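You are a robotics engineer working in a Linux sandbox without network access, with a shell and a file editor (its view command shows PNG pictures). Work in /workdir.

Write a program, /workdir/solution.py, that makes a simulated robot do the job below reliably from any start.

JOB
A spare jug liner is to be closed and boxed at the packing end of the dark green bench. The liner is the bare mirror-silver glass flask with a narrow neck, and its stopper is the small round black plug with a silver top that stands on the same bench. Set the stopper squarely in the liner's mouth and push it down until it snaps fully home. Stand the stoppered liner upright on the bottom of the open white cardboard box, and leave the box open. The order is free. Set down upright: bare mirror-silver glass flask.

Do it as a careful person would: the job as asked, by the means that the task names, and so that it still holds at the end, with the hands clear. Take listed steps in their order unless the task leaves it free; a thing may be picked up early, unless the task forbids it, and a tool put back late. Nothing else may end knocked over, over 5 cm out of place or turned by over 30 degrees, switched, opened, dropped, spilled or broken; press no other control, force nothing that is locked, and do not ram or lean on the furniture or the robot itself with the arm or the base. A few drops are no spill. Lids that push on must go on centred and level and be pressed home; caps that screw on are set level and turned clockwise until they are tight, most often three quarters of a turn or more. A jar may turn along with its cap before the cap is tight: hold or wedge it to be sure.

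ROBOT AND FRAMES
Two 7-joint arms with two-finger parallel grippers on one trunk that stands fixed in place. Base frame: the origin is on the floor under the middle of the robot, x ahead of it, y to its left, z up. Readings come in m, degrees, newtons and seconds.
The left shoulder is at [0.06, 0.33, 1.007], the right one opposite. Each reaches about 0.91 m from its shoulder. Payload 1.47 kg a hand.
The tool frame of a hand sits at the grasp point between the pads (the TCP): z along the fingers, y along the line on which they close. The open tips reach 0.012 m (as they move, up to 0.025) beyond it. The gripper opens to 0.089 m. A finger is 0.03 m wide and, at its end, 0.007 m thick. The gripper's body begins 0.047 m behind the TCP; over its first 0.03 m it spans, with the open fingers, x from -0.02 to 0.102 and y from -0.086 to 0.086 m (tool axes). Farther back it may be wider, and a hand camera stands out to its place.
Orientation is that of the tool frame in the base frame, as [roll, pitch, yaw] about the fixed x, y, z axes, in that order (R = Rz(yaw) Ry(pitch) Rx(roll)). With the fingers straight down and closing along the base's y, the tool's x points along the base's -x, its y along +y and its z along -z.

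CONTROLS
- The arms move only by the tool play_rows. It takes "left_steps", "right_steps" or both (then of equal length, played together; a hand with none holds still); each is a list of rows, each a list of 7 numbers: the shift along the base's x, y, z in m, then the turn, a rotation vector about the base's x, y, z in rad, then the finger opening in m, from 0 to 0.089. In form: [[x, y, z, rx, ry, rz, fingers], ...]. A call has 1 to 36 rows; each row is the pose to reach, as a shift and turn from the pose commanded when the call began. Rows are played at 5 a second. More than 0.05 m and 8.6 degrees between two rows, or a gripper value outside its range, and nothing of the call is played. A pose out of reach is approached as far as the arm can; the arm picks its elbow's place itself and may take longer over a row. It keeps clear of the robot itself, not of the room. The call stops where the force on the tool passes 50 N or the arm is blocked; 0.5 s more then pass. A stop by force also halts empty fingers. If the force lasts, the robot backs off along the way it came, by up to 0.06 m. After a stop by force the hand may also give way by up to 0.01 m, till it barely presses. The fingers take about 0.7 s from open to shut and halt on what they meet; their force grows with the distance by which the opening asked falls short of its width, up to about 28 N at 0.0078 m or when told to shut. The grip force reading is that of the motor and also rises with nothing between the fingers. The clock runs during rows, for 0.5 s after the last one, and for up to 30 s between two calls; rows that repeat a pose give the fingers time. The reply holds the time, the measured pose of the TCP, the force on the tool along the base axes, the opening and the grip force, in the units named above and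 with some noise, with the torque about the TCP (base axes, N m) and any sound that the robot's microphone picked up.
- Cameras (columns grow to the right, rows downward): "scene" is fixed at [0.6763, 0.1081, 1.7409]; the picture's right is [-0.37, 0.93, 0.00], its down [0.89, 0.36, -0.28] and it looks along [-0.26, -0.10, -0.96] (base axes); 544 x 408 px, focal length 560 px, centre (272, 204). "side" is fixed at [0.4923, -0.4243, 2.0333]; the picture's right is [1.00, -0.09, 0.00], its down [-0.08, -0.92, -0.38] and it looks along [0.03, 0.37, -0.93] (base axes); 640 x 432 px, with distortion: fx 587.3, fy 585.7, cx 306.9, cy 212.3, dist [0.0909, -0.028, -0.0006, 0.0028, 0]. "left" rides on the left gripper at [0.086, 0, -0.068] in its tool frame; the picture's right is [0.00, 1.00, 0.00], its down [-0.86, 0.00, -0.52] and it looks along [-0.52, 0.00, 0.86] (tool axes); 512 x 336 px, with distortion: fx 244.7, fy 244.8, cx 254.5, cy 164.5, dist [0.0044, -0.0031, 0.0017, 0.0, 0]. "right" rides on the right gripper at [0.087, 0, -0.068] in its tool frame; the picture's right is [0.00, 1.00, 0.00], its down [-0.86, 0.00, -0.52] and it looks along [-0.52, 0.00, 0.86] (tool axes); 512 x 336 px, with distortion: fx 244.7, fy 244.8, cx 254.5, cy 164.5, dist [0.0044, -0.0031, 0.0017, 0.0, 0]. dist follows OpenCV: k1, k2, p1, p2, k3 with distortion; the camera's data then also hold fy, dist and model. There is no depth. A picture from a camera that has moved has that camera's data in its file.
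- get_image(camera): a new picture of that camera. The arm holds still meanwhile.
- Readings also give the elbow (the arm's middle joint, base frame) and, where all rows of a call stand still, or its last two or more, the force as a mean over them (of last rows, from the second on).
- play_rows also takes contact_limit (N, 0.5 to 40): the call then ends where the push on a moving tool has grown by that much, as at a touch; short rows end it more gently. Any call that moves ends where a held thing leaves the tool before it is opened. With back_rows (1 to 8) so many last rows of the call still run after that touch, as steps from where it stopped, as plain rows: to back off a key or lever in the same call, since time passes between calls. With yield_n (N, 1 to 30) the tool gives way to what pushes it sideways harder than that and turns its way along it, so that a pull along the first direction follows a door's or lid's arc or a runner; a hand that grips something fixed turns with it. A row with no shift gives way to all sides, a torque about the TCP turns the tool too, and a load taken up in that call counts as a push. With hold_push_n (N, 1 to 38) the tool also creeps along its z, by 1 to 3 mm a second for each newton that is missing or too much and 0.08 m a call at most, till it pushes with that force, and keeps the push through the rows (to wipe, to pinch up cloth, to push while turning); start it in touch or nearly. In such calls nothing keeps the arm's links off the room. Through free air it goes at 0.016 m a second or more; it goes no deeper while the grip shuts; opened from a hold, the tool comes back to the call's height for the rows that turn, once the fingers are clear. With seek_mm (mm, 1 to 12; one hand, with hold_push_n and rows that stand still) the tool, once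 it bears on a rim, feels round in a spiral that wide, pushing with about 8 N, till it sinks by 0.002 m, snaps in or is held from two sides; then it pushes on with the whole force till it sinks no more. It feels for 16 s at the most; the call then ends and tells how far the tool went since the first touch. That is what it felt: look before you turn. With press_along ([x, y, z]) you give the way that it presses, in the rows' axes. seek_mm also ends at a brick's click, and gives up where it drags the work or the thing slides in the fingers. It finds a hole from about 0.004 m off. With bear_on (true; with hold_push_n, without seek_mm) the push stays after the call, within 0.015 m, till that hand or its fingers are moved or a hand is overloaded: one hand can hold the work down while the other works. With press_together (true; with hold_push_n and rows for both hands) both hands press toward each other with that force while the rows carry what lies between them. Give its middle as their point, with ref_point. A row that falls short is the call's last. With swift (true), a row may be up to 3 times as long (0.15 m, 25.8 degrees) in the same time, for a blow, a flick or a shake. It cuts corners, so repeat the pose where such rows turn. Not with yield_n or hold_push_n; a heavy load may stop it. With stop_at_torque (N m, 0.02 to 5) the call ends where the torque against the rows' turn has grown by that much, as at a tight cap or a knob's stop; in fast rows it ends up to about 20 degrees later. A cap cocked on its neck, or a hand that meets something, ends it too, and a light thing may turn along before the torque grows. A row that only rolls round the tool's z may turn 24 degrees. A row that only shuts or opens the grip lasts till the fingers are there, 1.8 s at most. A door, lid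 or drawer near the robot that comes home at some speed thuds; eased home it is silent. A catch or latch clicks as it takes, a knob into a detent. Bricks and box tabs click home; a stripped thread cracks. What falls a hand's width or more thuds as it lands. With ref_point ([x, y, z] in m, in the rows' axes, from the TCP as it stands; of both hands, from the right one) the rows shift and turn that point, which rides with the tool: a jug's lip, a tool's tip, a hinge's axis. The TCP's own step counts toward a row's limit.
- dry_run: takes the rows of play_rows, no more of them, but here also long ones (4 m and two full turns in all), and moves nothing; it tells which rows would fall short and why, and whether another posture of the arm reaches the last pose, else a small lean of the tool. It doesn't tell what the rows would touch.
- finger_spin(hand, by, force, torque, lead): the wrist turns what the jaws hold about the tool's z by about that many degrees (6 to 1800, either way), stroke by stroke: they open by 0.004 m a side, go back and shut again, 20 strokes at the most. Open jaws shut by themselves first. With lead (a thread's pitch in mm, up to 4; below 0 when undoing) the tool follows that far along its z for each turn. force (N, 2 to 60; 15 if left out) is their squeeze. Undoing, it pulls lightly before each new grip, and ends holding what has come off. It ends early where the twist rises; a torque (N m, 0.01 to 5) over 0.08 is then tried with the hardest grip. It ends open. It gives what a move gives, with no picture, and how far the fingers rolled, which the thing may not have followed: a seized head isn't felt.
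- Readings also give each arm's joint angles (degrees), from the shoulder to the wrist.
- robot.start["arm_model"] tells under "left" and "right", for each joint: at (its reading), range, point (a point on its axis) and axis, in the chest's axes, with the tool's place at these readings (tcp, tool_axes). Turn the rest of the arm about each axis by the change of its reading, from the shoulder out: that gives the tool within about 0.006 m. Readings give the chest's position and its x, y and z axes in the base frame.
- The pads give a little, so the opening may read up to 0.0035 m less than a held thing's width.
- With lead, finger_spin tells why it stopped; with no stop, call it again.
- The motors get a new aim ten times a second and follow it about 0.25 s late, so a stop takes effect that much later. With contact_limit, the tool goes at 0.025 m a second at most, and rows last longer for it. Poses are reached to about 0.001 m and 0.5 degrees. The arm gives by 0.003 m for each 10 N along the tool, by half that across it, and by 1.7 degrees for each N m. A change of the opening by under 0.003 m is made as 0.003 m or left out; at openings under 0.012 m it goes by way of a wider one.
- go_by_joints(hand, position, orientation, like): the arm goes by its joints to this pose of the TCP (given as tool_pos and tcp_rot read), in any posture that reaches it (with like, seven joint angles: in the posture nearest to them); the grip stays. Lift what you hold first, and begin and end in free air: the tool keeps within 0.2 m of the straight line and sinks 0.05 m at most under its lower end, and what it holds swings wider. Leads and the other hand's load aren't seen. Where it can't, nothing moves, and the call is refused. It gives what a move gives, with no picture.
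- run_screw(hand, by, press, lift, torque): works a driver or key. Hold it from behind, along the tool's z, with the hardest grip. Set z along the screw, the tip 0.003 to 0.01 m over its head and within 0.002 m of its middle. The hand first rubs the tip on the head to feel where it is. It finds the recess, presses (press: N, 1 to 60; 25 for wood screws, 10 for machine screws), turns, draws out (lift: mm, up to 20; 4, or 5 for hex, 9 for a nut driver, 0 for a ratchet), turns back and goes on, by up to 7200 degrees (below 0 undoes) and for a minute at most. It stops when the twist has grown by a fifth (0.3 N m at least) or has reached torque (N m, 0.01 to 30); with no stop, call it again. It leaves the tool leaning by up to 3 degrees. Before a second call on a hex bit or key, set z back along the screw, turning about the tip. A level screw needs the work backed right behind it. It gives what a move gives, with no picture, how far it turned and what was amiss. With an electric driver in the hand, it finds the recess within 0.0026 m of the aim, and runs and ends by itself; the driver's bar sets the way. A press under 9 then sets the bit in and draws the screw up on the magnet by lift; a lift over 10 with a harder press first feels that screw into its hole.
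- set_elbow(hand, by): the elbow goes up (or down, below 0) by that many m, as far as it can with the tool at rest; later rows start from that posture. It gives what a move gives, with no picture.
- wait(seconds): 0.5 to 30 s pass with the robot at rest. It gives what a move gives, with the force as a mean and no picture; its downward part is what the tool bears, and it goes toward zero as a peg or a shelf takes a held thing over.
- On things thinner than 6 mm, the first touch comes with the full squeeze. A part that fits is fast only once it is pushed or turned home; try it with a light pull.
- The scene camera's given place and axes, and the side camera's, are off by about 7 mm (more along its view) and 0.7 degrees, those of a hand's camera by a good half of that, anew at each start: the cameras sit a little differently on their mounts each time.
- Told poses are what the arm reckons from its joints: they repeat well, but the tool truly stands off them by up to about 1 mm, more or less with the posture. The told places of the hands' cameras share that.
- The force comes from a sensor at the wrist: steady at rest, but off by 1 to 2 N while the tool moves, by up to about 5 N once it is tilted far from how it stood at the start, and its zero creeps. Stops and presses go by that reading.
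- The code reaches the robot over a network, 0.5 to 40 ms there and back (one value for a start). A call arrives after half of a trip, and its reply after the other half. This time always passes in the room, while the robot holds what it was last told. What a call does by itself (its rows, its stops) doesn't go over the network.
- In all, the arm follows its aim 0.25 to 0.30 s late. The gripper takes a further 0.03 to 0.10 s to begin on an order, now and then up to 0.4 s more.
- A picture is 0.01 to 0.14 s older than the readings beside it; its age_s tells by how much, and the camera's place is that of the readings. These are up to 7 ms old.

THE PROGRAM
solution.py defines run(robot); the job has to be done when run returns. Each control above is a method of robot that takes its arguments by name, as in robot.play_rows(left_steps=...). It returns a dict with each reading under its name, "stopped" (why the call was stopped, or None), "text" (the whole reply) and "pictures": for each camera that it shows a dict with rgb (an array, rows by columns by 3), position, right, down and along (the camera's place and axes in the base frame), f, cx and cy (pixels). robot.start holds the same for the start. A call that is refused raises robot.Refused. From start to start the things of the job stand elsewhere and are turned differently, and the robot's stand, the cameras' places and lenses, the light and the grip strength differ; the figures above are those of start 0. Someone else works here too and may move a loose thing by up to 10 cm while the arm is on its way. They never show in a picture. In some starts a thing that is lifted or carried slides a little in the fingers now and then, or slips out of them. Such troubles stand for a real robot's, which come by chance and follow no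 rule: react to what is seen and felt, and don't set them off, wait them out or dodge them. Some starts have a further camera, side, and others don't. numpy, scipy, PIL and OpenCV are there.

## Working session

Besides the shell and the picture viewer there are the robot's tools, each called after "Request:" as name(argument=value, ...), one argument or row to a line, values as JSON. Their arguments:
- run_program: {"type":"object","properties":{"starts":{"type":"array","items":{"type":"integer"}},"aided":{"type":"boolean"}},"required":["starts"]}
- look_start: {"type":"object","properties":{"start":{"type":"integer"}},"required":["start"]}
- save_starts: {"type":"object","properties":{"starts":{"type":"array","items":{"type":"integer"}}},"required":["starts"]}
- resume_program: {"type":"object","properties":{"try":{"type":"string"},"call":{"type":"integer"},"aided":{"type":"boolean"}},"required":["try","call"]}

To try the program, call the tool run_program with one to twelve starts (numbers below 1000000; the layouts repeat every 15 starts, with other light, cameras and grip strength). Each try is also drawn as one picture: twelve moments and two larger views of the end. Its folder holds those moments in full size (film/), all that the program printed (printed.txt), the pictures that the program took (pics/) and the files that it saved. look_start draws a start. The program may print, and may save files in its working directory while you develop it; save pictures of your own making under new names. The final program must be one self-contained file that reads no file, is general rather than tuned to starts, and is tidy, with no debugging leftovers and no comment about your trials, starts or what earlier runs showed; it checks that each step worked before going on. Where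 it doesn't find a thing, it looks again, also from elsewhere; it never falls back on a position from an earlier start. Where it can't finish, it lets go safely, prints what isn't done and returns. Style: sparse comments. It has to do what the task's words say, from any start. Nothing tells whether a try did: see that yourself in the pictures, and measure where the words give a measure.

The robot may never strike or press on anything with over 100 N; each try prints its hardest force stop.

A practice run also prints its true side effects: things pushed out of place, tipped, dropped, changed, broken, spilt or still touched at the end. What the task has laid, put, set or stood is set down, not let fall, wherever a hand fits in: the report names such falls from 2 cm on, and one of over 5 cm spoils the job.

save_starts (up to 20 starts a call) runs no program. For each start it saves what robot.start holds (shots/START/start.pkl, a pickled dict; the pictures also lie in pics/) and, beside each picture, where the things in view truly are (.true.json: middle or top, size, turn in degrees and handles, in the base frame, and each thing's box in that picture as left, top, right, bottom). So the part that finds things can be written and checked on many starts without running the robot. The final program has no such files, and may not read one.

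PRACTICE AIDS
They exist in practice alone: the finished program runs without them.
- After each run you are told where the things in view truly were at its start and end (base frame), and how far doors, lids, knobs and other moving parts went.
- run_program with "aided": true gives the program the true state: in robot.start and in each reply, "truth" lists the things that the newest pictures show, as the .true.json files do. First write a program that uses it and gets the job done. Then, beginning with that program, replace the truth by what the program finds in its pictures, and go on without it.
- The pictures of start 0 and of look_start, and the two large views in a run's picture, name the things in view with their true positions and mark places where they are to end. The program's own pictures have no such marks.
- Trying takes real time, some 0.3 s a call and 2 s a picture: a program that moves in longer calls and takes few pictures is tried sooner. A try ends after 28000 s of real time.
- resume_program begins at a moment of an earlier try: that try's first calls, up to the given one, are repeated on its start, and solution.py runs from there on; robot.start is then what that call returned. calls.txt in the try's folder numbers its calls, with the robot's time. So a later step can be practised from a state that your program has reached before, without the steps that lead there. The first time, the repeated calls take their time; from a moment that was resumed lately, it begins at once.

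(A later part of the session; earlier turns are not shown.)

```bash
cd /workdir && ls && cat build.sh && wc -l src/*.py && cat src/a_head.py src/b_world.py src/c_hand.py
```

```text
build.sh
dev
old
pics
runs
shots
solution.py
src
start0
#!/bin/bash
cd /workdir; cat src/a_head.py src/b_world.py src/c_hand.py src/d_plan.py src/e_see.py src/f_find.py src/g_job.py "$@" > solution.py; python -c "import ast;ast.parse(open('solution.py').read())"; wc -l solution.py
    84 src/a_head.py
   132 src/b_world.py
   330 src/c_hand.py
   184 src/d_plan.py
   268 src/e_see.py
   149 src/f_find.py
   481 src/g_job.py
   150 src/z_aided.py
    75 src/z_dev.py
    13 src/z_exp.py
    14 src/z_flip.py
    13 src/z_noside.py
    14 src/z_state.py
    26 src/z_step.py
   146 src/z_tol.py
    15 src/z_views.py
    20 src/z_watch.py
  2114 total
"""Close a glass jug liner with its stopper and stand it in the open box.

Things are found by matching their known shapes to the pictures. Every grip, view and path is
searched for reach and clearance. The stopper is pressed home on the bench, and the liner is
then carried by it. After a step that fails, the bench is surveyed again, and a liner or stopper
that has been knocked over is stood up first.
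"""
import itertools

import cv2
import numpy as np
from scipy import ndimage, spatial
from scipy.spatial.transform import Rotation

UP = np.array([0.0, 0.0, 1.0])
BENCH, BENCH_AREA = 0.75, ((0.42, 0.86), (-0.5, 0.5))
FREE_STRIP = (0.045, 0.15)
TRAVEL_HEIGHT, FAR = 1.15, 0.15

# Round things as stacks of (radius, bottom, top) cylinders, and their edges as (radius, height).
LINER_HEIGHT = 0.151
LINER_SOLID = [(0.05, 0.0, 0.115), (0.037, 0.115, 0.132), (0.026, 0.132, LINER_HEIGHT)]
STOPPER_HEIGHT, CAP_WIDTH = 0.055, 0.07
STOPPER_SOLID = [(0.016, 0.0, 0.021), (0.028, 0.021, 0.04), (0.035, 0.04, STOPPER_HEIGHT)]
RIM, MOUTH, DOME = (0.02315, 0.1497), (0.0171, 0.1485), (0.02074, 0.0537)
CAP = [(0.0338, 0.04), (0.0347, 0.0483), (0.0317, 0.0525)]
COLLAR = [(0.028, 0.04), (0.0274, 0.0222)]
PLUG = [(0.0159, 0.021), (0.0159, 0.0007)]

# The liner as (radius, height): its profile, spheres that fill it, and its bright part when it lies.
NECK = [RIM, (0.0235, 0.146), (0.021, 0.134)]
BODY = [(0.021, 0.001), (0.034, 0.011), (0.041, 0.02), (0.0445, 0.029), (0.046, 0.038), (0.0467, 0.048),
        (0.0467, 0.058), (0.0465, 0.069), (0.046, 0.08), (0.045, 0.091), (0.0428, 0.1), (0.0395, 0.109),
        (0.034, 0.118), (0.022, 0.133)]
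LINER_SPHERES = [(0.05, 0.046), (0.051, 0.068), (0.049, 0.09), (0.033, 0.122)]
LINER_OUTLINE = [(0.02, 0.002), (0.036, 0.012), (0.043, 0.03), (0.043, 0.095), (0.021, 0.135), (0.021, 0.15)]
LINER_RADIUS, BOTTOM_CURVE, LIP_HEIGHT, LIP_WIDTH = 0.046, 0.042, 0.1475, 0.047

# Heights over a thing's foot: of the grip on the stopper; of the stopper's foot and the belly on the liner.
GRIP_HEIGHT, SEATED, BELLY = 0.046, 0.138, 0.07

# How the stopper can rest, as (height of its cap's middle, rise of its axis in degrees).
UPRIGHT, ON_SIDE, ON_HEAD = (GRIP_HEIGHT, 90), (0.0355, 24), (0.009, -90)

# Box walls as (direction, distance from the middle, half length, height); flaps hinge on top.
BOX_WALLS = [(0, 0.0925, 0.073, 0.215), (90, 0.0725, 0.093, 0.218),
             (180, 0.0925, 0.073, 0.215), (270, 0.0725, 0.093, 0.218)]
FLAP_LENGTH, FLAP_INSET, FLAP_ANGLES = 0.0745, 0.0035, (40, 30, 40, 30)
BOX_FLOOR, BOX_RISE = 0.003, 0.26

WIDE, RELEASE = 0.089, 0.082
CAMERA_MOUNT = np.array([0.086, 0.0, -0.068])
MOUNT_SPREAD = [0.002, 0.002, 0.004, 0.004, 0.004, 0.004]
FEWEST_MARKS = 20
WRIST_REACH, WRIST_BACK, WRIST_OFFSET = 0.634, 0.247, 0.076
UPPER_ARM, FOREARM, ELBOW_SWING = 0.2977, 0.3511, 30
FOREARM_RADII = np.array([0.06, 0.06, 0.07, 0.09, 0.115])


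class Setback(Exception):
    """A step did not work; the job goes on from a fresh look."""


def unit(v):
    return v / np.maximum(np.linalg.norm(v, axis=-1, keepdims=True), 1e-9)


def heading(degrees):
    a = np.radians(degrees)
    return np.stack([np.cos(a), np.sin(a), np.zeros_like(a)], -1)


def turn(vector):
    return Rotation.from_rotvec(vector).as_matrix()


def grid(*axes):
    return np.array(list(itertools.product(*axes)), float)


def raised(pose, height):
    return pose + [0, 0, height, 0, 0]


# ---------------------------------------------------------------- shapes and clearance

def box_plates(box):
    """Walls, then flaps, as (middle of the lower edge, along, up, half length, height).

    A box is [x, y, yaw, four flap angles].
    """
    walls, flaps = [], []
    for (angle, distance, half, height), flap in zip(BOX_WALLS, np.radians(box[3:])):
        out, along = heading(box[2] + angle), heading(box[2] + angle + 90)
        foot = np.array([box[0], box[1], BENCH]) + distance * out
        walls.append((foot, along, UP, half, height))
        flaps.append((foot + height * UP, along, np.cos(flap) * UP + np.sin(flap) * out,
                      half - FLAP_INSET, FLAP_LENGTH))
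    return walls + flaps


def box_distance(points, box):
    nearest = np.full(points.shape[:-1], np.inf)
    for foot, along, up, half, height in box_plates(box):
        axes = np.stack([along, up, np.cross(along, up)], 1)
        local = points @ axes - (foot + up * height / 2) @ axes
        beyond = np.maximum(np.abs(local) - [half, height / 2, 0], 0)
        nearest = np.minimum(nearest, np.einsum('...i,...i', beyond, beyond))
    return np.sqrt(nearest) - 0.0015


def standing(foot):
    return np.asarray(foot), np.eye(3)


def lying(mouth):
    """The foot and axes of a liner on its side, from the [x, y, z, heading] of its mouth."""
    axis = heading(mouth[3])
    return mouth[:3] - LINER_HEIGHT * axis, np.column_stack([np.cross(UP, axis), UP, axis])


def tipped(cap):
    """The foot and axes of a stopper, from the [x, y, z, heading, rise] of its cap."""
    axes = Rotation.from_euler('yz', [90 - cap[4], cap[3]], degrees=True).as_matrix()
    return cap[:3] - GRIP_HEIGHT * axes[:, 2], axes


def resting(place, rest=UPRIGHT, yaw=0):
    """The cap of a stopper that rests like this on the bench."""
    return np.array([*place[:2], BENCH + rest[0], yaw, rest[1]])


def solid_distance(points, solid, foot, axes):
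    local = (points - foot) @ axes
    height, radius = local[..., 2], np.linalg.norm(local[..., :2], axis=-1)
    return np.min([np.hypot(np.maximum(radius - r, 0),
                            np.maximum(np.maximum(low - height, height - high), 0))
                   for r, low, high in solid], 0)


class World:
    """Where things are believed to be: the bench's edge, the box, the feet of liner and stopper, the jugs.

    A fallen liner is known by its mouth instead, a stopper that may be tipped by its cap.
    Until the box is known, all the space that it could take up counts as filled.
    """

    def __init__(self):
        self.edge = self.jugs = None
        self.forget()

    def forget(self):
        self.box = self.liner = self.fallen = self.stopper = self.tipped = None

    def distance(self, points, skip=()):
        found = [np.full(points.shape[:-1], FAR)]
        if 'bench' not in skip:
            before = 0 if self.edge is None else np.maximum(self.edge - 0.03 - points[..., 0], 0)
            found.append(points[..., 2] - BENCH + np.minimum(before, 0.08))
        if self.box is None:
            found.append(np.hypot(np.maximum(BENCH_AREA[0][0] - points[..., 0], 0),
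                                  np.maximum(points[..., 2] - BENCH - 0.29, 0)))
        elif 'box' not in skip:
            found.append(box_distance(points, self.box))
        for name, solid, place, values in (('liner', LINER_SOLID, standing, self.liner),
                                           ('liner', LINER_SOLID, lying, self.fallen),
                                           ('stopper', STOPPER_SOLID, standing, self.stopper),
                                           ('stopper', STOPPER_SOLID, tipped, self.tipped)):
            if values is not None and name not in skip:
                found.append(solid_distance(points, solid, *place(values)))
        if self.jugs is not None:
            found.append(self.jugs.query(points, distance_upper_bound=FAR)[0])
        return np.min(found, 0)


def hand_spheres(opening):
    """The hand as rows of [x, y, z, radius] in the tool frame."""
    tip, knuckle_y, knuckle_z = (np.interp(opening, [0, 0.07, WIDE], v) for v in
                                 ([0.025, 0.02, 0.014], [0.045, 0.07, 0.077], [-0.05, -0.056, -0.064]))
    finger = opening / 2 + 0.006
    rows = [(0.092, 0, -0.078, 0.021), (0.07, 0, -0.096, 0.01), (0.05, 0, -0.11, 0.01),
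            (-0.038, 0, -0.095, 0.024), (0, 0, -0.07, 0.028), (0, 0, -0.17, 0.043),
            (0, 0, -0.21, 0.043), (0, 0, -0.25, 0.045)]
    for s in (-1, 1):
        rows += [(x, s * finger, tip - back, 0.008) for x in (-0.009, 0.009)
                 for back in (0.006, 0.022, 0.038)]
        rows += [(0, s * knuckle_y, knuckle_z, 0.011),
                 (0, s * (knuckle_y + finger) / 2, (knuckle_z + tip - 0.04) / 2, 0.013),
                 (0, s * 0.027, -0.07, 0.029), (0, s * 0.021, -0.1, 0.034), (0, s * 0.013, -0.133, 0.039),
                 (0.015, s * 0.042, -0.056, 0.012), (-0.015, s * 0.042, -0.056, 0.012)]
    return np.array(rows)


def gripped(grip):
    """The stopper's foot and axes in the tool frame.

    A grip is the cap's [ahead, across, up] from the TCP, and the tool's tilt that holds it upright.
    """
    upright = turn([0, np.radians(grip[3] - 180), 0])
    return upright @ (grip[:3] - GRIP_HEIGHT * UP), upright


def load_of(grip, with_liner):
    """The point by which a load is steered, and the load as spheres, in the tool frame."""
    rows = [(0, 0, 0.013, 0.019), (0, 0, 0.034, 0.03)]
    rows += [(0.025 * x, 0.025 * y, 0.047, 0.012) for x, y, _ in heading(np.arange(0, 360, 45))]
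    if with_liner:
        rows += [(0, 0, height - SEATED, radius) for radius, height in LINER_SPHERES]
    foot, upright = gripped(grip)
    return foot + with_liner * (BELLY - SEATED) * upright[:, 2], carried(np.array(rows), foot, upright)


def carried(spheres, origin, axes):
    return np.column_stack([origin + spheres[:, :3] @ axes.T, spheres[:, 3]])


# ---------------------------------------------------------------- arms

class Hand:
    """One arm. A pose is [x, y, z, yaw, tilt] of a point that rides with the tool.

    Tilt is about the closing line. A pose out of reach leans toward the shoulder about that point.
    """

    def __init__(self, robot, name, world):
        self.robot, self.name, self.world, self.partner = robot, name, world, None
        self.side = 1 if name == 'left' else -1
        self.reading = dict(robot.start)
        self.shoulder = (np.array(self.reading['chest position'])
                         + self.reading['arm_model'][name]['point'][0])
        self.aim = self.measured()
        self.opening, self.width = WIDE, CAP_WIDTH
        self.point, self.grip, self.load = np.zeros(3), None, None
        self.snapped = False
        tcp, (_, across, along) = self.aim[0], self.aim[1].T
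        yaw = self.wound(np.degrees(np.arctan2(-across[0], across[1])) + 20 * self.side, tcp) - 20 * self.side
        self.pose = np.array([*tcp, yaw, np.degrees(np.arctan2(along @ heading(yaw), -along[2]))])

    def call(self, control, **arguments):
        try:
            reply = getattr(self.robot, control)(**arguments)
        except self.robot.Refused as refusal:
            raise Setback(f'the robot refused a move: {refusal}') from None
        self.reading.update(reply)
        self.snapped |= 'snap' in str(reply.get('heard'))

    def read(self, key):
        return np.array(self.reading[f'{self.name}_{key}'])

    def measured(self):
        return self.read('tool_pos'), Rotation.from_euler('xyz', self.read('tcp_rot'), degrees=True).as_matrix()

    def bearing(self, place):
        return np.degrees(np.arctan2(*(np.asarray(place)[..., :2] - self.shoulder[:2]).T[::-1]))

    def yaws(self, place, step=15):
        """The yaws that the last joint allows over this place."""
        return self.bearing(place) + self.side * np.arange(35, 336, step)

    def wound(self, yaw, place):
        """This yaw within the turn that the last joint has over this place."""
        return self.bearing(place) + self.side * (self.side * (yaw - self.bearing(place)) % 360)

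    def wrist(self, tcp, axes):
        along = axes[..., 2]
        flange = tcp - WRIST_BACK * along
        home = self.shoulder - flange
        return flange + WRIST_OFFSET * unit(home - np.sum(home * along, -1, keepdims=True) * along)

    def frames(self, poses, point=None):
        """The TCPs, tool axes, leans and wrist distances of these poses."""
        poses = np.atleast_2d(poses)
        point = self.point if point is None else point
        place = poses[:, :3]
        angles = np.column_stack([180 - poses[:, 4], poses[:, 3]])
        upright = Rotation.from_euler('yz', angles, degrees=True).as_matrix()
        hinge = np.cross(unit((place - self.shoulder) * [1, 1, 0]), UP)

        def leaned(rows, lean):
            axes = turn(hinge[rows] * np.radians(lean)[:, None]) @ upright[rows]
            tcp = place[rows] - axes @ point
            return tcp, axes, np.linalg.norm(self.wrist(tcp, axes) - self.shoulder, axis=1)

        every, lean = np.arange(len(poses)), np.zeros(len(poses))
        far = every[leaned(every, lean)[2] > WRIST_REACH]
        if len(far):
            low, high = np.zeros(len(far)), np.full(len(far), 40.0)
            for _ in range(7):
                middle = (low + high) / 2
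                short = leaned(far, middle)[2] > WRIST_REACH
                low, high = np.where(short, middle, low), np.where(short, high, middle)
            lean[far] = high
        tcp, axes, stretch = leaned(every, lean)
        return tcp, axes, lean, stretch

    def elbow(self, wrist, swing):
        """The elbow's place when it is swung outward from its highest by so many degrees."""
        span = np.linalg.norm(wrist - self.shoulder, axis=-1, keepdims=True)
        along = (wrist - self.shoulder) / span
        part = (span ** 2 + UPPER_ARM ** 2 - FOREARM ** 2) / (2 * span)
        up, swing = unit(UP - along[..., 2:] * along), np.radians(swing)
        aside = np.cos(swing) * up + self.side * np.sin(swing) * np.cross(up, along)
        return self.shoulder + part * along + np.sqrt(np.maximum(UPPER_ARM ** 2 - part ** 2, 0)) * aside

    def wrist_turns(self, tcp, axes):
        """Whether the last joint is off its stops and the wrist is not stretched straight."""
        wrist = self.wrist(tcp, axes)
        x, y, z = np.einsum('ni,nij->jn', unit(self.elbow(wrist, ELBOW_SWING / 2) - wrist), axes)
        return (np.abs(np.degrees(np.arctan2(y, x))) > 28) & (np.abs(z) < 0.95)

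    def forearm_clearance(self, tcp, axes, skip):
        wrist = self.wrist(tcp, axes)
        centres = np.linspace(wrist, self.elbow(wrist, ELBOW_SWING), len(FOREARM_RADII), axis=1)
        return (self.world.distance(centres, skip) - FOREARM_RADII).min(1)

    def clearance(self, tcp, axes, spheres, skip=()):
        centres = tcp[:, None] + spheres[:, :3] @ axes.transpose(0, 2, 1)
        return (self.world.distance(centres, skip) - spheres[:, 3]).min(1)

    def room(self, poses, skip=(), point=None, load=None, opening=None):
        """Clearance (below 0 where out of reach), lean and wrist distance at each pose."""
        tcp, axes, lean, stretch = self.frames(poses, point)
        load = self.load if load is None else load
        opening = opening or (WIDE if load is None else CAP_WIDTH)
        free = np.minimum(self.clearance(tcp, axes, hand_spheres(opening), skip),
                          self.forearm_clearance(tcp, axes, skip))
        if load is not None:
            free = np.minimum(free, self.clearance(tcp, axes, load, (*skip, 'bench')))
        steep = np.abs(np.atleast_2d(poses)[:, 4]) < 46
        reachable = (stretch <= WRIST_REACH + 0.002) & (stretch > 0.25) & (steep | self.wrist_turns(tcp, axes))
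        return np.where(reachable, free, -0.1), lean, stretch

    def path_room(self, paths, point, load):
        """The least clearance along each path with the liner; below 0 where it would pitch by leaning."""
        free = np.full(len(paths), -0.1)
        if len(paths):
            poses = paths.reshape(-1, 5)
            tcp, axes, lean, _ = self.frames(poses, point)
            pitch = lean * np.cos(np.radians(poses[:, 3] - self.bearing(poses)))
            able = ((np.abs(pitch) < 5) & (lean < 30) & self.wrist_turns(tcp, axes)).reshape(len(paths), -1).all(1)
            if able.any():
                room = self.room(paths[able].reshape(-1, 5), ('liner',), point, load, RELEASE)[0]
                free[able] = room.reshape(able.sum(), -1).min(1)
        return free

    def set_point(self, point):
        self.point = np.array(point, float)
        self.pose[:3] = self.aim[0] + self.aim[1] @ self.point

    def hold(self, grip, with_liner=False):
        """Note how the stopper sits in the fingers; None for an empty hand."""
        self.grip = grip
        point, self.load = (np.zeros(3), None) if grip is None else load_of(grip, with_liner)
        self.set_point(point)

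    def body(self):
        """The hand, its load and the arm as spheres in the base frame."""
        tcp, axes = self.measured()
        own = hand_spheres(self.read('opening'))
        joints = [self.wrist(tcp, axes), self.read('elbow'), self.shoulder]
        links = np.concatenate([np.linspace(a, b, 7) for a, b in zip(joints, joints[1:])])
        return np.vstack([carried(own if self.load is None else np.vstack([own, self.load]), tcp, axes),
                          np.column_stack([links, np.full(len(links), 0.06)])])

    def jaws(self):
        own = hand_spheres(self.read('opening'))
        return carried(own[(np.abs(own[:, 1]) > 0.03) & (own[:, 3] < 0.014)], *self.measured())

    def steps(self, tcps, axes):
        turns = Rotation.from_matrix(np.array(axes) @ self.aim[1].T).as_rotvec()
        rows = np.column_stack([np.array(tcps) - self.aim[0], turns, np.full(len(turns), self.opening)])
        return {f'{self.name}_steps': rows.tolist()}

    def reaches(self, path):
        self.call('dry_run', **self.steps(*self.frames(path)[:2]))
        return 'would fall short' not in self.reading['text']

    def play(self, tcps, axes, **options):
        """Send these frames as the rows of one call; tell whether it ran to its end."""
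        self.call('play_rows', **self.steps(tcps, axes), **options)
        stopped = self.reading['stopped']
        self.aim = self.measured() if stopped else (np.array(tcps[-1]), np.array(axes[-1]))
        return not stopped

    def follow(self, path, step=0.035, twist=7.0, **options):
        """Move through these poses; tell whether the last one was reached."""
        corners = [self.pose, self.pose, *np.atleast_2d(path)]
        fine = np.concatenate([np.linspace(a, b, 300) for a, b in zip(corners, corners[1:])])
        tcp, axes = self.frames(np.vstack([self.pose, fine]))[:2]
        astray = np.maximum(1 - np.arange(len(tcp)) / 300, 0)[:, None]
        tcp = tcp + astray * (self.aim[0] - tcp[0])
        axes = turn(astray * Rotation.from_matrix(self.aim[1] @ axes[0].T).as_rotvec()) @ axes
        angle = np.degrees(Rotation.from_matrix(axes[1:] @ axes[:-1].transpose(0, 2, 1)).magnitude())
        effort = np.cumsum(np.maximum(np.linalg.norm(np.diff(tcp, axis=0), axis=1) / step, angle / twist))
        count = int(np.ceil(effort[-1])) + 1
        marks = np.interp(np.arange(1, count + 2), [0, 1, count, count + 1],
                          [0, 0.5 / count, 1 - 0.5 / count, 1]) * effort[-1]
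        picks = np.minimum(np.searchsorted(effort, marks), len(fine) - 1)
        picks[-1] = len(fine) - 1
        swept = np.cumsum(angle)[picks]
        parts = max(int(np.ceil(len(picks) / 36)), int(np.ceil(swept[-1] / 150)))
        while any(np.ptp(s) > 160 for s in np.array_split(swept, parts)):
            parts += 1
        for part in np.array_split(picks, parts):
            done = self.play(tcp[part + 1], axes[part + 1], **options)
            here, turned = self.measured()
            if not done or np.linalg.norm(here - self.aim[0]) > 0.006:
                gap = (np.linalg.norm(tcp[1:] - here, axis=1)
                       + 0.05 * np.linalg.norm(axes[1:] - turned, axis=(1, 2)))
                self.aim, self.pose = (here, turned), fine[gap.argmin()].copy()
                self.set_point(self.point)
                return False
            self.pose = fine[part[-1]].copy()
        return True

    def route(self, goal):
        """The best of a family of up-back-and-over paths, and whether it is clear."""
        start, goal = self.pose, np.array(goal, float)
        top = max(start[2], goal[2])
        paths = [np.array([start, start, (start + goal) / 2, (start + goal) / 2, goal, goal])]
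        for rise, lift, first, last, late in grid((0, 0.05, 0.1, 0.17, 0.25), (0.3, 1), (0, 0.07, 0.15),
                                                  (0, 0.07, 0.15), (0, 1)):
            a, b, c, d = start.copy(), start.copy(), goal.copy(), goal.copy()
            b[2] = c[2] = top + rise
            a[2], d[2] = a[2] + lift * (b[2] - a[2]), d[2] + lift * (c[2] - d[2])
            b[:2] -= first * heading(self.bearing(start))[:2]
            c[:2] -= last * heading(self.bearing(goal))[:2]
            if late and first + last == 0:
                continue
            if late:
                b[0] = c[0] = min(b[0], c[0])
            paths.append(np.array([start, a, b, c, d, goal]))
        return self.clearest(paths)

    def clearest(self, paths):
        """The shortest of these paths that keeps its distance, else the widest; and whether it is clear."""
        lengths = [np.linalg.norm(np.diff(p[:, :3], axis=0), axis=1).sum() for p in paths]
        at_ends = self.room([self.pose, *np.unique([p[-1] for p in paths], axis=0)])[0]
        wanted = min(0.025, at_ends[0] - 0.003, at_ends[1:].max() - 0.003)
        best = (-np.inf, None)
        for index in np.argsort(lengths, kind='stable'):
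            path = paths[index]
            counts = [2 + int(np.linalg.norm((b - a) * [1, 1, 1, 0.002, 0.004]) / 0.012)
                      for a, b in zip(path, path[1:])]
            free = self.room(np.concatenate([np.linspace(a, b, n) for a, b, n in
                                             zip(path, path[1:], counts)]))[0].min()
            if free > best[0] + 0.001:
                best = (free, path[1:])
            if free >= wanted:
                break
        return best[1], best[0] >= min(wanted, 0.004)

    def move(self, path, **options):
        if not self.follow(path, **options):
            raise Setback(f'the {self.name} hand was stopped on its way ({self.reading["stopped"]})')

    def raise_elbow(self):
        if self.read('elbow')[2] < self.elbow(self.wrist(*self.aim), 0.7 * ELBOW_SWING)[2]:
            self.call('set_elbow', hand=self.name, by=0.2)

    def travel(self, goal):
        """Go to a pose over the bench once the other arm is parked; by way of its own parking place if need be."""
        self.partner.park()
        path, clear = self.route(goal)
        if not clear:
            self.park()
            path, clear = self.route(goal)
        self.go(path, clear)

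    def go(self, path, clear):
        if not clear:
            raise Setback(f'the {self.name} hand has no clear way')
        self.raise_elbow()
        self.move(path, **({} if self.load is None else {'step': 0.025, 'twist': 5}))

    def trim(self):
        """Take out what the tool stands off its aim."""
        wanted, self.aim = self.aim, self.measured()
        self.play([wanted[0]] * 2, [wanted[1]] * 2)

    def touch_down(self, pose):
        """Sink gently toward this pose; gives the height over it at which the load came to rest."""
        free = self.follow(pose, step=0.003, contact_limit=3)
        if free or not self.holds():
            raise Setback('nothing bore the load where it should have')
        return self.pose[2] - pose[2]

    def fingers(self, opening):
        self.opening = opening
        self.play([self.aim[0]] * 4, [self.aim[1]] * 4)

    def force(self):
        self.call('wait', seconds=0.6)
        return self.read('mean force')

    def grasp(self, part, narrowest, widest):
        self.fingers(0)
        self.width = self.read('opening')
        if not narrowest < self.width < widest:
            raise Setback(f'the fingers did not close on the {part}')

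    def holds(self):
        return self.opening == 0 and abs(self.read('opening') - self.width) < 0.005

    def press(self, most):
        """Push straight down in small steps until a snap is heard or the push is too hard; then ease off."""
        (start, level), rest = self.measured(), self.force()
        self.snapped = False
        for _ in range(16):
            here, axes = self.measured()
            shift = (start - here) * [1, 1, 0] - 0.003 * UP
            self.play([self.aim[0] + shift] * 3, [level @ axes.T @ self.aim[1]] * 3)
            push, sunk = (self.read('mean force') - rest)[2], start[2] - self.measured()[0][2]
            if self.snapped or self.reading['stopped'] or push > most or sunk > 0.009:
                break
        eased = np.array([*start[:2], self.measured()[0][2]])
        self.play([(self.aim[0] + eased) / 2, eased, eased], [self.aim[1], level, level])
        self.set_point(self.point)
        return self.snapped

    def let_go(self, opening=WIDE, slants=(0,)):
        """Open the fingers and leave upward, at the first of these slants that has room."""
        self.fingers(opening)
        self.hold(None)
        ends = [self.pose + [*(0.06 * (np.cos(a) * UP + np.sin(a) * heading(self.pose[3]))), 0, 0]
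                for a in np.radians(slants)]
        free = [self.room(np.linspace(self.pose, end, 7)[2:], opening=opening)[0].min() for end in ends]
        self.move(ends[np.minimum(free, 0.014).argmax()], step=0.012)

    def rise(self):
        """Go up to the height of travel, after a step aside where something is in the way."""
        height = TRAVEL_HEIGHT - (0 if self.grip is None else 0.08) - self.pose[2]
        if height > 0.005:
            asides = [self.pose + [*(size * heading(self.pose[3] + angle)), 0, 0]
                      for size, angle in [(0, 0), *grid((0.04, 0.08), range(0, 360, 30))]]
            paths = [np.array([self.pose, aside, raised(aside, height)]) for aside in asides]
            self.follow(self.clearest(paths)[0], step=0.02)

    def park(self):
        goal = np.array([0.33, 0.33 * self.side, TRAVEL_HEIGHT, 70 * self.side, 0])
        if self.grip is not None:
            goal[[2, 4]] = TRAVEL_HEIGHT - 0.08, np.clip(self.grip[3], -40, 40)
        if np.abs(self.pose - goal).max() > 0.005:
            self.go(*self.route(goal))
```

```bash
cd /workdir && cat src/d_plan.py
```

```text
# ---------------------------------------------------------------- choosing grips and views

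def best_station(hand, places, tilt, rises, level, skip, near, yaws=(), **holding):
    """The best pose at one of these places, judged along the way straight up from it.

    Up to the rise `level` the tool may not lean. Gives (merit, pose, clearance).
    """
    poses = np.array([[*place, yaw, tilt] for place in places for yaw in yaws or hand.yaws(place)])
    column = np.repeat(poses[:, None], len(rises), 1)
    column[..., 2] += rises
    free, lean, stretch = (v.reshape(len(poses), -1) for v in hand.room(column.reshape(-1, 5), skip, **holding))
    low = np.asarray(rises) <= level
    free = np.where(lean[:, low].max(1) > 0, -0.1, free.min(1))
    merit = (np.minimum(free, 0.012) + 0.35 * np.clip(free, 0.012, 0.025)
             + 0.1 * np.minimum(WRIST_REACH - stretch[:, low].max(1), 0.03)
             - 6e-5 * lean.max(1) - 6e-6 * np.abs(poses[:, 3] - near)
             - 0.05 * np.linalg.norm(poses[:, :3] - places[0], axis=1))
    best = merit.argmax()
    return merit[best], poses[best], free[best]


def plan_pick(hand, foot, tilt):
    return best_station(hand, [foot + GRIP_HEIGHT * UP], tilt, [0, 0.02, 0.04, 0.06], 0.02,
                        ('stopper',), hand.pose[3])


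def plan_insert(hand, grip, near):
    """Where the stopper's foot goes in the mouth."""
    point, load = load_of(grip, False)
    return best_station(hand, [hand.world.liner + SEATED * UP], grip[3], [0, 0.02, 0.04, 0.06], 0.03,
                        ('stopper', 'liner'), near, point=point, load=load, opening=WIDE)


def plan_boxing(hand, grip, near):
    """Where the liner's belly goes in the box."""
    box = hand.world.box
    middle = np.array([box[0], box[1], BENCH + BOX_FLOOR + BELLY])
    places = [middle + a * heading(box[2]) + b * heading(box[2] + 90)
              for a, b in grid((0, -0.012, 0.012, -0.024, 0.024), (0, -0.008, 0.008))]
    point, load = load_of(grip, True)
    return best_station(hand, places, grip[3], [0, 0.02, 0.045, 0.07, 0.1, 0.14, 0.18, 0.22, BOX_RISE], 0.01,
                        ('stopper', 'liner'), near, point=point, load=load, opening=RELEASE)


def plan_set_down(hand, grip, origin, with_liner=False):
    """Where a load goes on the front of the bench: near its origin, but away from a fallen liner's lip.

    Where the grip does not allow upright, the stopper is laid on its side, if possible with its cap toward the arm.
    """
    world, (point, load) = hand.world, load_of(grip, with_liner)
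    shunned = [place[:2] for place in (world.box, world.fallen) if place is not None]
    spots = [spot for spot in grid(world.edge + np.array([0.055, 0.095]), np.arange(-10, 12) * 0.035)
             if all(np.linalg.norm(spot - place) > 0.17 for place in shunned)]
    spots = sorted(spots, key=lambda spot: np.linalg.norm(spot - origin[:2]))[:16]

    def station(height, inset, tilt, near):
        places = [np.array([max(x, world.edge + inset), y, BENCH + height]) for x, y in spots]
        return best_station(hand, places, tilt, [0, 0.035, 0.06], 0.035, ('stopper',), near,
                            point=point, load=load, opening=WIDE)

    upright = station(BELLY * with_liner, 0, grip[3], hand.pose[3]) if abs(grip[3]) < 80 else (-1, None, -1)
    if upright[2] > 0.003 or abs(grip[3]) < 45:
        return upright
    merit, pose, free = station(0.031, 0.095, grip[3] - 85 * np.sign(grip[3]),
                                hand.wound(hand.bearing(spots[0]) + 180 * (grip[3] > 0), spots[0]))
    return merit - 0.015, pose, free


def plan_upturn(hands, cap):
    """The hand, pose and grip for taking the stopper as it rests so that it can be set down more upright."""
    place, best = np.append(cap[:2], BENCH + 0.044), (-np.inf, None)
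    for hand, way, tilt in itertools.product(hands, (1, -1), sorted(range(-60, 41, 10), key=abs)):
        yaws = [hand.wound(cap[3] + 90 - 90 * way, cap)] if abs(cap[4]) < 60 else ()
        merit, pose, free = best_station(hand, [place], tilt, [0, 0.03, 0.06], 0.03, ('stopper',), hand.pose[3], yaws)
        if free > 0.001 and merit - 4e-5 * abs(tilt) > best[0] and hand.wrist_turns(*hand.frames(pose)[:2])[0]:
            swing = way * (90 - cap[4])
            grip = np.append(turn([0, -np.radians(swing), 0]) @ (cap[:3] - place), tilt + swing)
            other, end, free = plan_set_down(hand, grip, cap)
            if free > 0.001:
                merit = min(merit, other) - 4e-5 * max(abs(tilt), abs(end[4]))
                best = max(best, (merit, (hand, pose, grip)), key=lambda plan: plan[0])
    return best[1]


def plan_transfer(hands, plan_place):
    """The hand and the pose for taking the stopper so that it can also be put where it goes.

    Also gives the clearance of that choice.
    """
    best = (-np.inf, None, None, 0)
    for hand, tilt in itertools.product(hands, (0, -10, 10, -18, 18, -26, 26, -34)):
        merit, pose, free = plan_pick(hand, hand.world.stopper, tilt)
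        cost = 8e-5 * abs(tilt)
        if free > 0 and merit - cost > best[0]:
            other, _, other_free = plan_place(hand, np.array([0, 0, 0, tilt]), pose[3])
            if min(merit, other) - cost > best[0]:
                best = (min(merit, other) - cost, hand, pose, min(free, other_free))
    if best[3] < 0.001:
        raise Setback('no grip leaves room for the hand')
    return best[1:]


def righting_paths(world):
    """Ways for a lying liner's lip as it is stood up, as rows of [x, y, z, heading, rise], and their costs.

    The bottom rolls on the bench and stays near its front. It may be dragged and swung round, early or all along.
    """
    rise = np.append(np.arange(0, 10, 2.0), np.arange(10, 91, 10))
    sine, cosine, arm = np.sin(np.radians(rise)), np.cos(np.radians(rise)), LIP_HEIGHT - BOTTOM_CURVE
    heights = (BOTTOM_CURVE + arm * sine + (LINER_RADIUS - BOTTOM_CURVE) * cosine
               + np.interp(rise, [0, 2, 10, 30, 45, 75, 90], [0, 0.012, 0.012, 0, 0, 0.003, 0.005]))
    back = LINER_HEIGHT - LIP_HEIGHT + arm * (1 - cosine)
    lips = np.append(world.fallen[:2], BENCH) - np.outer(back, heading(world.fallen[3])) + np.outer(heights, UP)
    drags = grid(np.arange(-6, 5) * 0.035, np.arange(-4, 5) * 0.04, [0], (0, -35, 35, -70, 70, -105, 105), [0])
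    drags = np.concatenate([drags[:, None] * np.minimum(rise / end, 1)[:, None] for end in (70, 10)])
    paths = np.column_stack([lips, np.full(len(rise), world.fallen[3]), rise]) + drags
    bottoms = paths[..., :3] - arm * cosine[:, None] * heading(paths[..., 3])
    astray = np.maximum(world.edge + FREE_STRIP[0] - bottoms[..., 0], bottoms[..., 0] - world.edge - FREE_STRIP[1])
    keep = (astray[:, -1] < 0) & (astray.max(1) < np.maximum(astray[:, 0], 0) + 0.005)
    paths, drags = paths[keep], drags[keep, -1]
    crowding = np.maximum(0.12 - world.distance(paths[:, -1, :3] - BELLY * UP, ('liner', 'bench')), 0)
    return paths, 0.03 * np.linalg.norm(drags[:, :3], axis=1) + 4e-5 * np.abs(drags[:, 3]) + 0.3 * crowding


def plan_righting(hands):
    """Plans to stand a lying liner up, best first: the hand, the point on its pads that takes the lip, its path.

    The path begins a little way back from the grip.
    """
    lips, costs = righting_paths(hands[0].world)
    if not len(lips):
        return []
    lips, costs, plans = lips[costs.argsort()], np.sort(costs), []
    for hand, way, slope in itertools.product(hands, (1, -1), (70, 60, 45, 30, 15, 0, -13, -26)):
        across, along = np.cos(np.radians(slope)), np.sin(np.radians(slope))
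        point = np.array([way * np.interp(slope, [-26, 0], [0.01, 0.006]), 0, 0.016])
        load = np.array([[*(point + (LIP_HEIGHT - height) * np.array([way * across, 0, along])), radius]
                         for radius, height in LINER_SPHERES])
        body = hand_spheres(RELEASE)
        body = body[body[:, 3] > 0.015]
        if (spatial.distance.cdist(body[:, :3], load[:, :3]) - body[:, 3:] - load[:, 3]).min() < -0.003:
            continue
        first = lips[0, 0]
        grip = np.array([*first[:3], hand.wound(first[3] + 90 - 90 * way, first), -way * slope])
        approach = np.array([grip + [*(0.05 * (along * heading(first[3]) + across * UP)), 0, 0], grip])
        at_grip = min(hand.path_room(approach[None], point, np.append(point, 0)[None])[0], 0.012)
        if at_grip < 0.001:
            continue
        paths = grip + (lips - first) * [1, 1, 1, 1, way]
        able = np.flatnonzero(hand.frames(paths[:, -1], point)[2] == 0)
        for part in np.array_split(able, len(able) // 40 + 1):
            free = np.minimum(hand.path_room(paths[part, 1:], point, load), at_grip)
            if (free > 0.001).any():
                merit = np.where(free > 0.001, free, -1) - costs[part] - 6e-5 * abs(slope - 50)
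                plans.append((merit.max(), hand, point, np.vstack([approach, paths[part[merit.argmax()], 1:]])))
                if free.max() > min(at_grip, 0.008) - 0.001:
                    break
    return [plan[1:] for plan in sorted(plans, key=lambda plan: -plan[0])]


def plan_view(hand, target, distance, yaw, skip=(), tilt=0):
    """A pose near this yaw and tilt from which the hand's camera has a free view of the target."""
    options = grid(hand.yaws(target, 20), (0, -15, 15, 30, 45), (12, 22, 34), (1, 1.25, 1.6))
    if hand.load is not None:
        options = options[options[:, 2] < 25]
    aside = np.radians(options[:, 2])
    sight = np.column_stack([-np.sin(aside), 0 * aside, np.cos(aside)]) * (distance * options[:, 3:])
    axes = Rotation.from_euler('yz', np.column_stack([180 - options[:, 1], options[:, 0]]), degrees=True).as_matrix()
    place = target + np.einsum('nij,nj->ni', axes, hand.point - CAMERA_MOUNT - sight)
    poses = np.column_stack([place, options[:, :2]])
    free, lean, _ = hand.room(poses)
    toward = np.einsum('nij,nj->ni', axes, -sight)
    rays = target + toward[:, None] * np.linspace(0.15, 1, 14)[:, None]
    open_view = hand.world.distance(rays, ('bench', 'liner', 'stopper', *skip)).min(1)
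    slant = np.degrees(np.arccos(unit(toward)[:, 2]))
    cost = (np.abs(options[:, 0] - yaw) + 1.5 * np.abs(options[:, 1] - tilt) + np.abs(options[:, 2] - 22)
            + 3 * np.maximum(slant - 30 - tilt, 0) + 100 * (options[:, 3] - 1)
            + 8000 * np.maximum(0.025 - open_view, 0) + 5000 * np.maximum(0.03 - free, 0))
    cost[(free < 0.012) | (lean > 0)] = np.inf
    if not np.isfinite(cost.min()):
        raise Setback(f'the {hand.name} hand cannot get a view')
    return poses[cost.argmin()]
```

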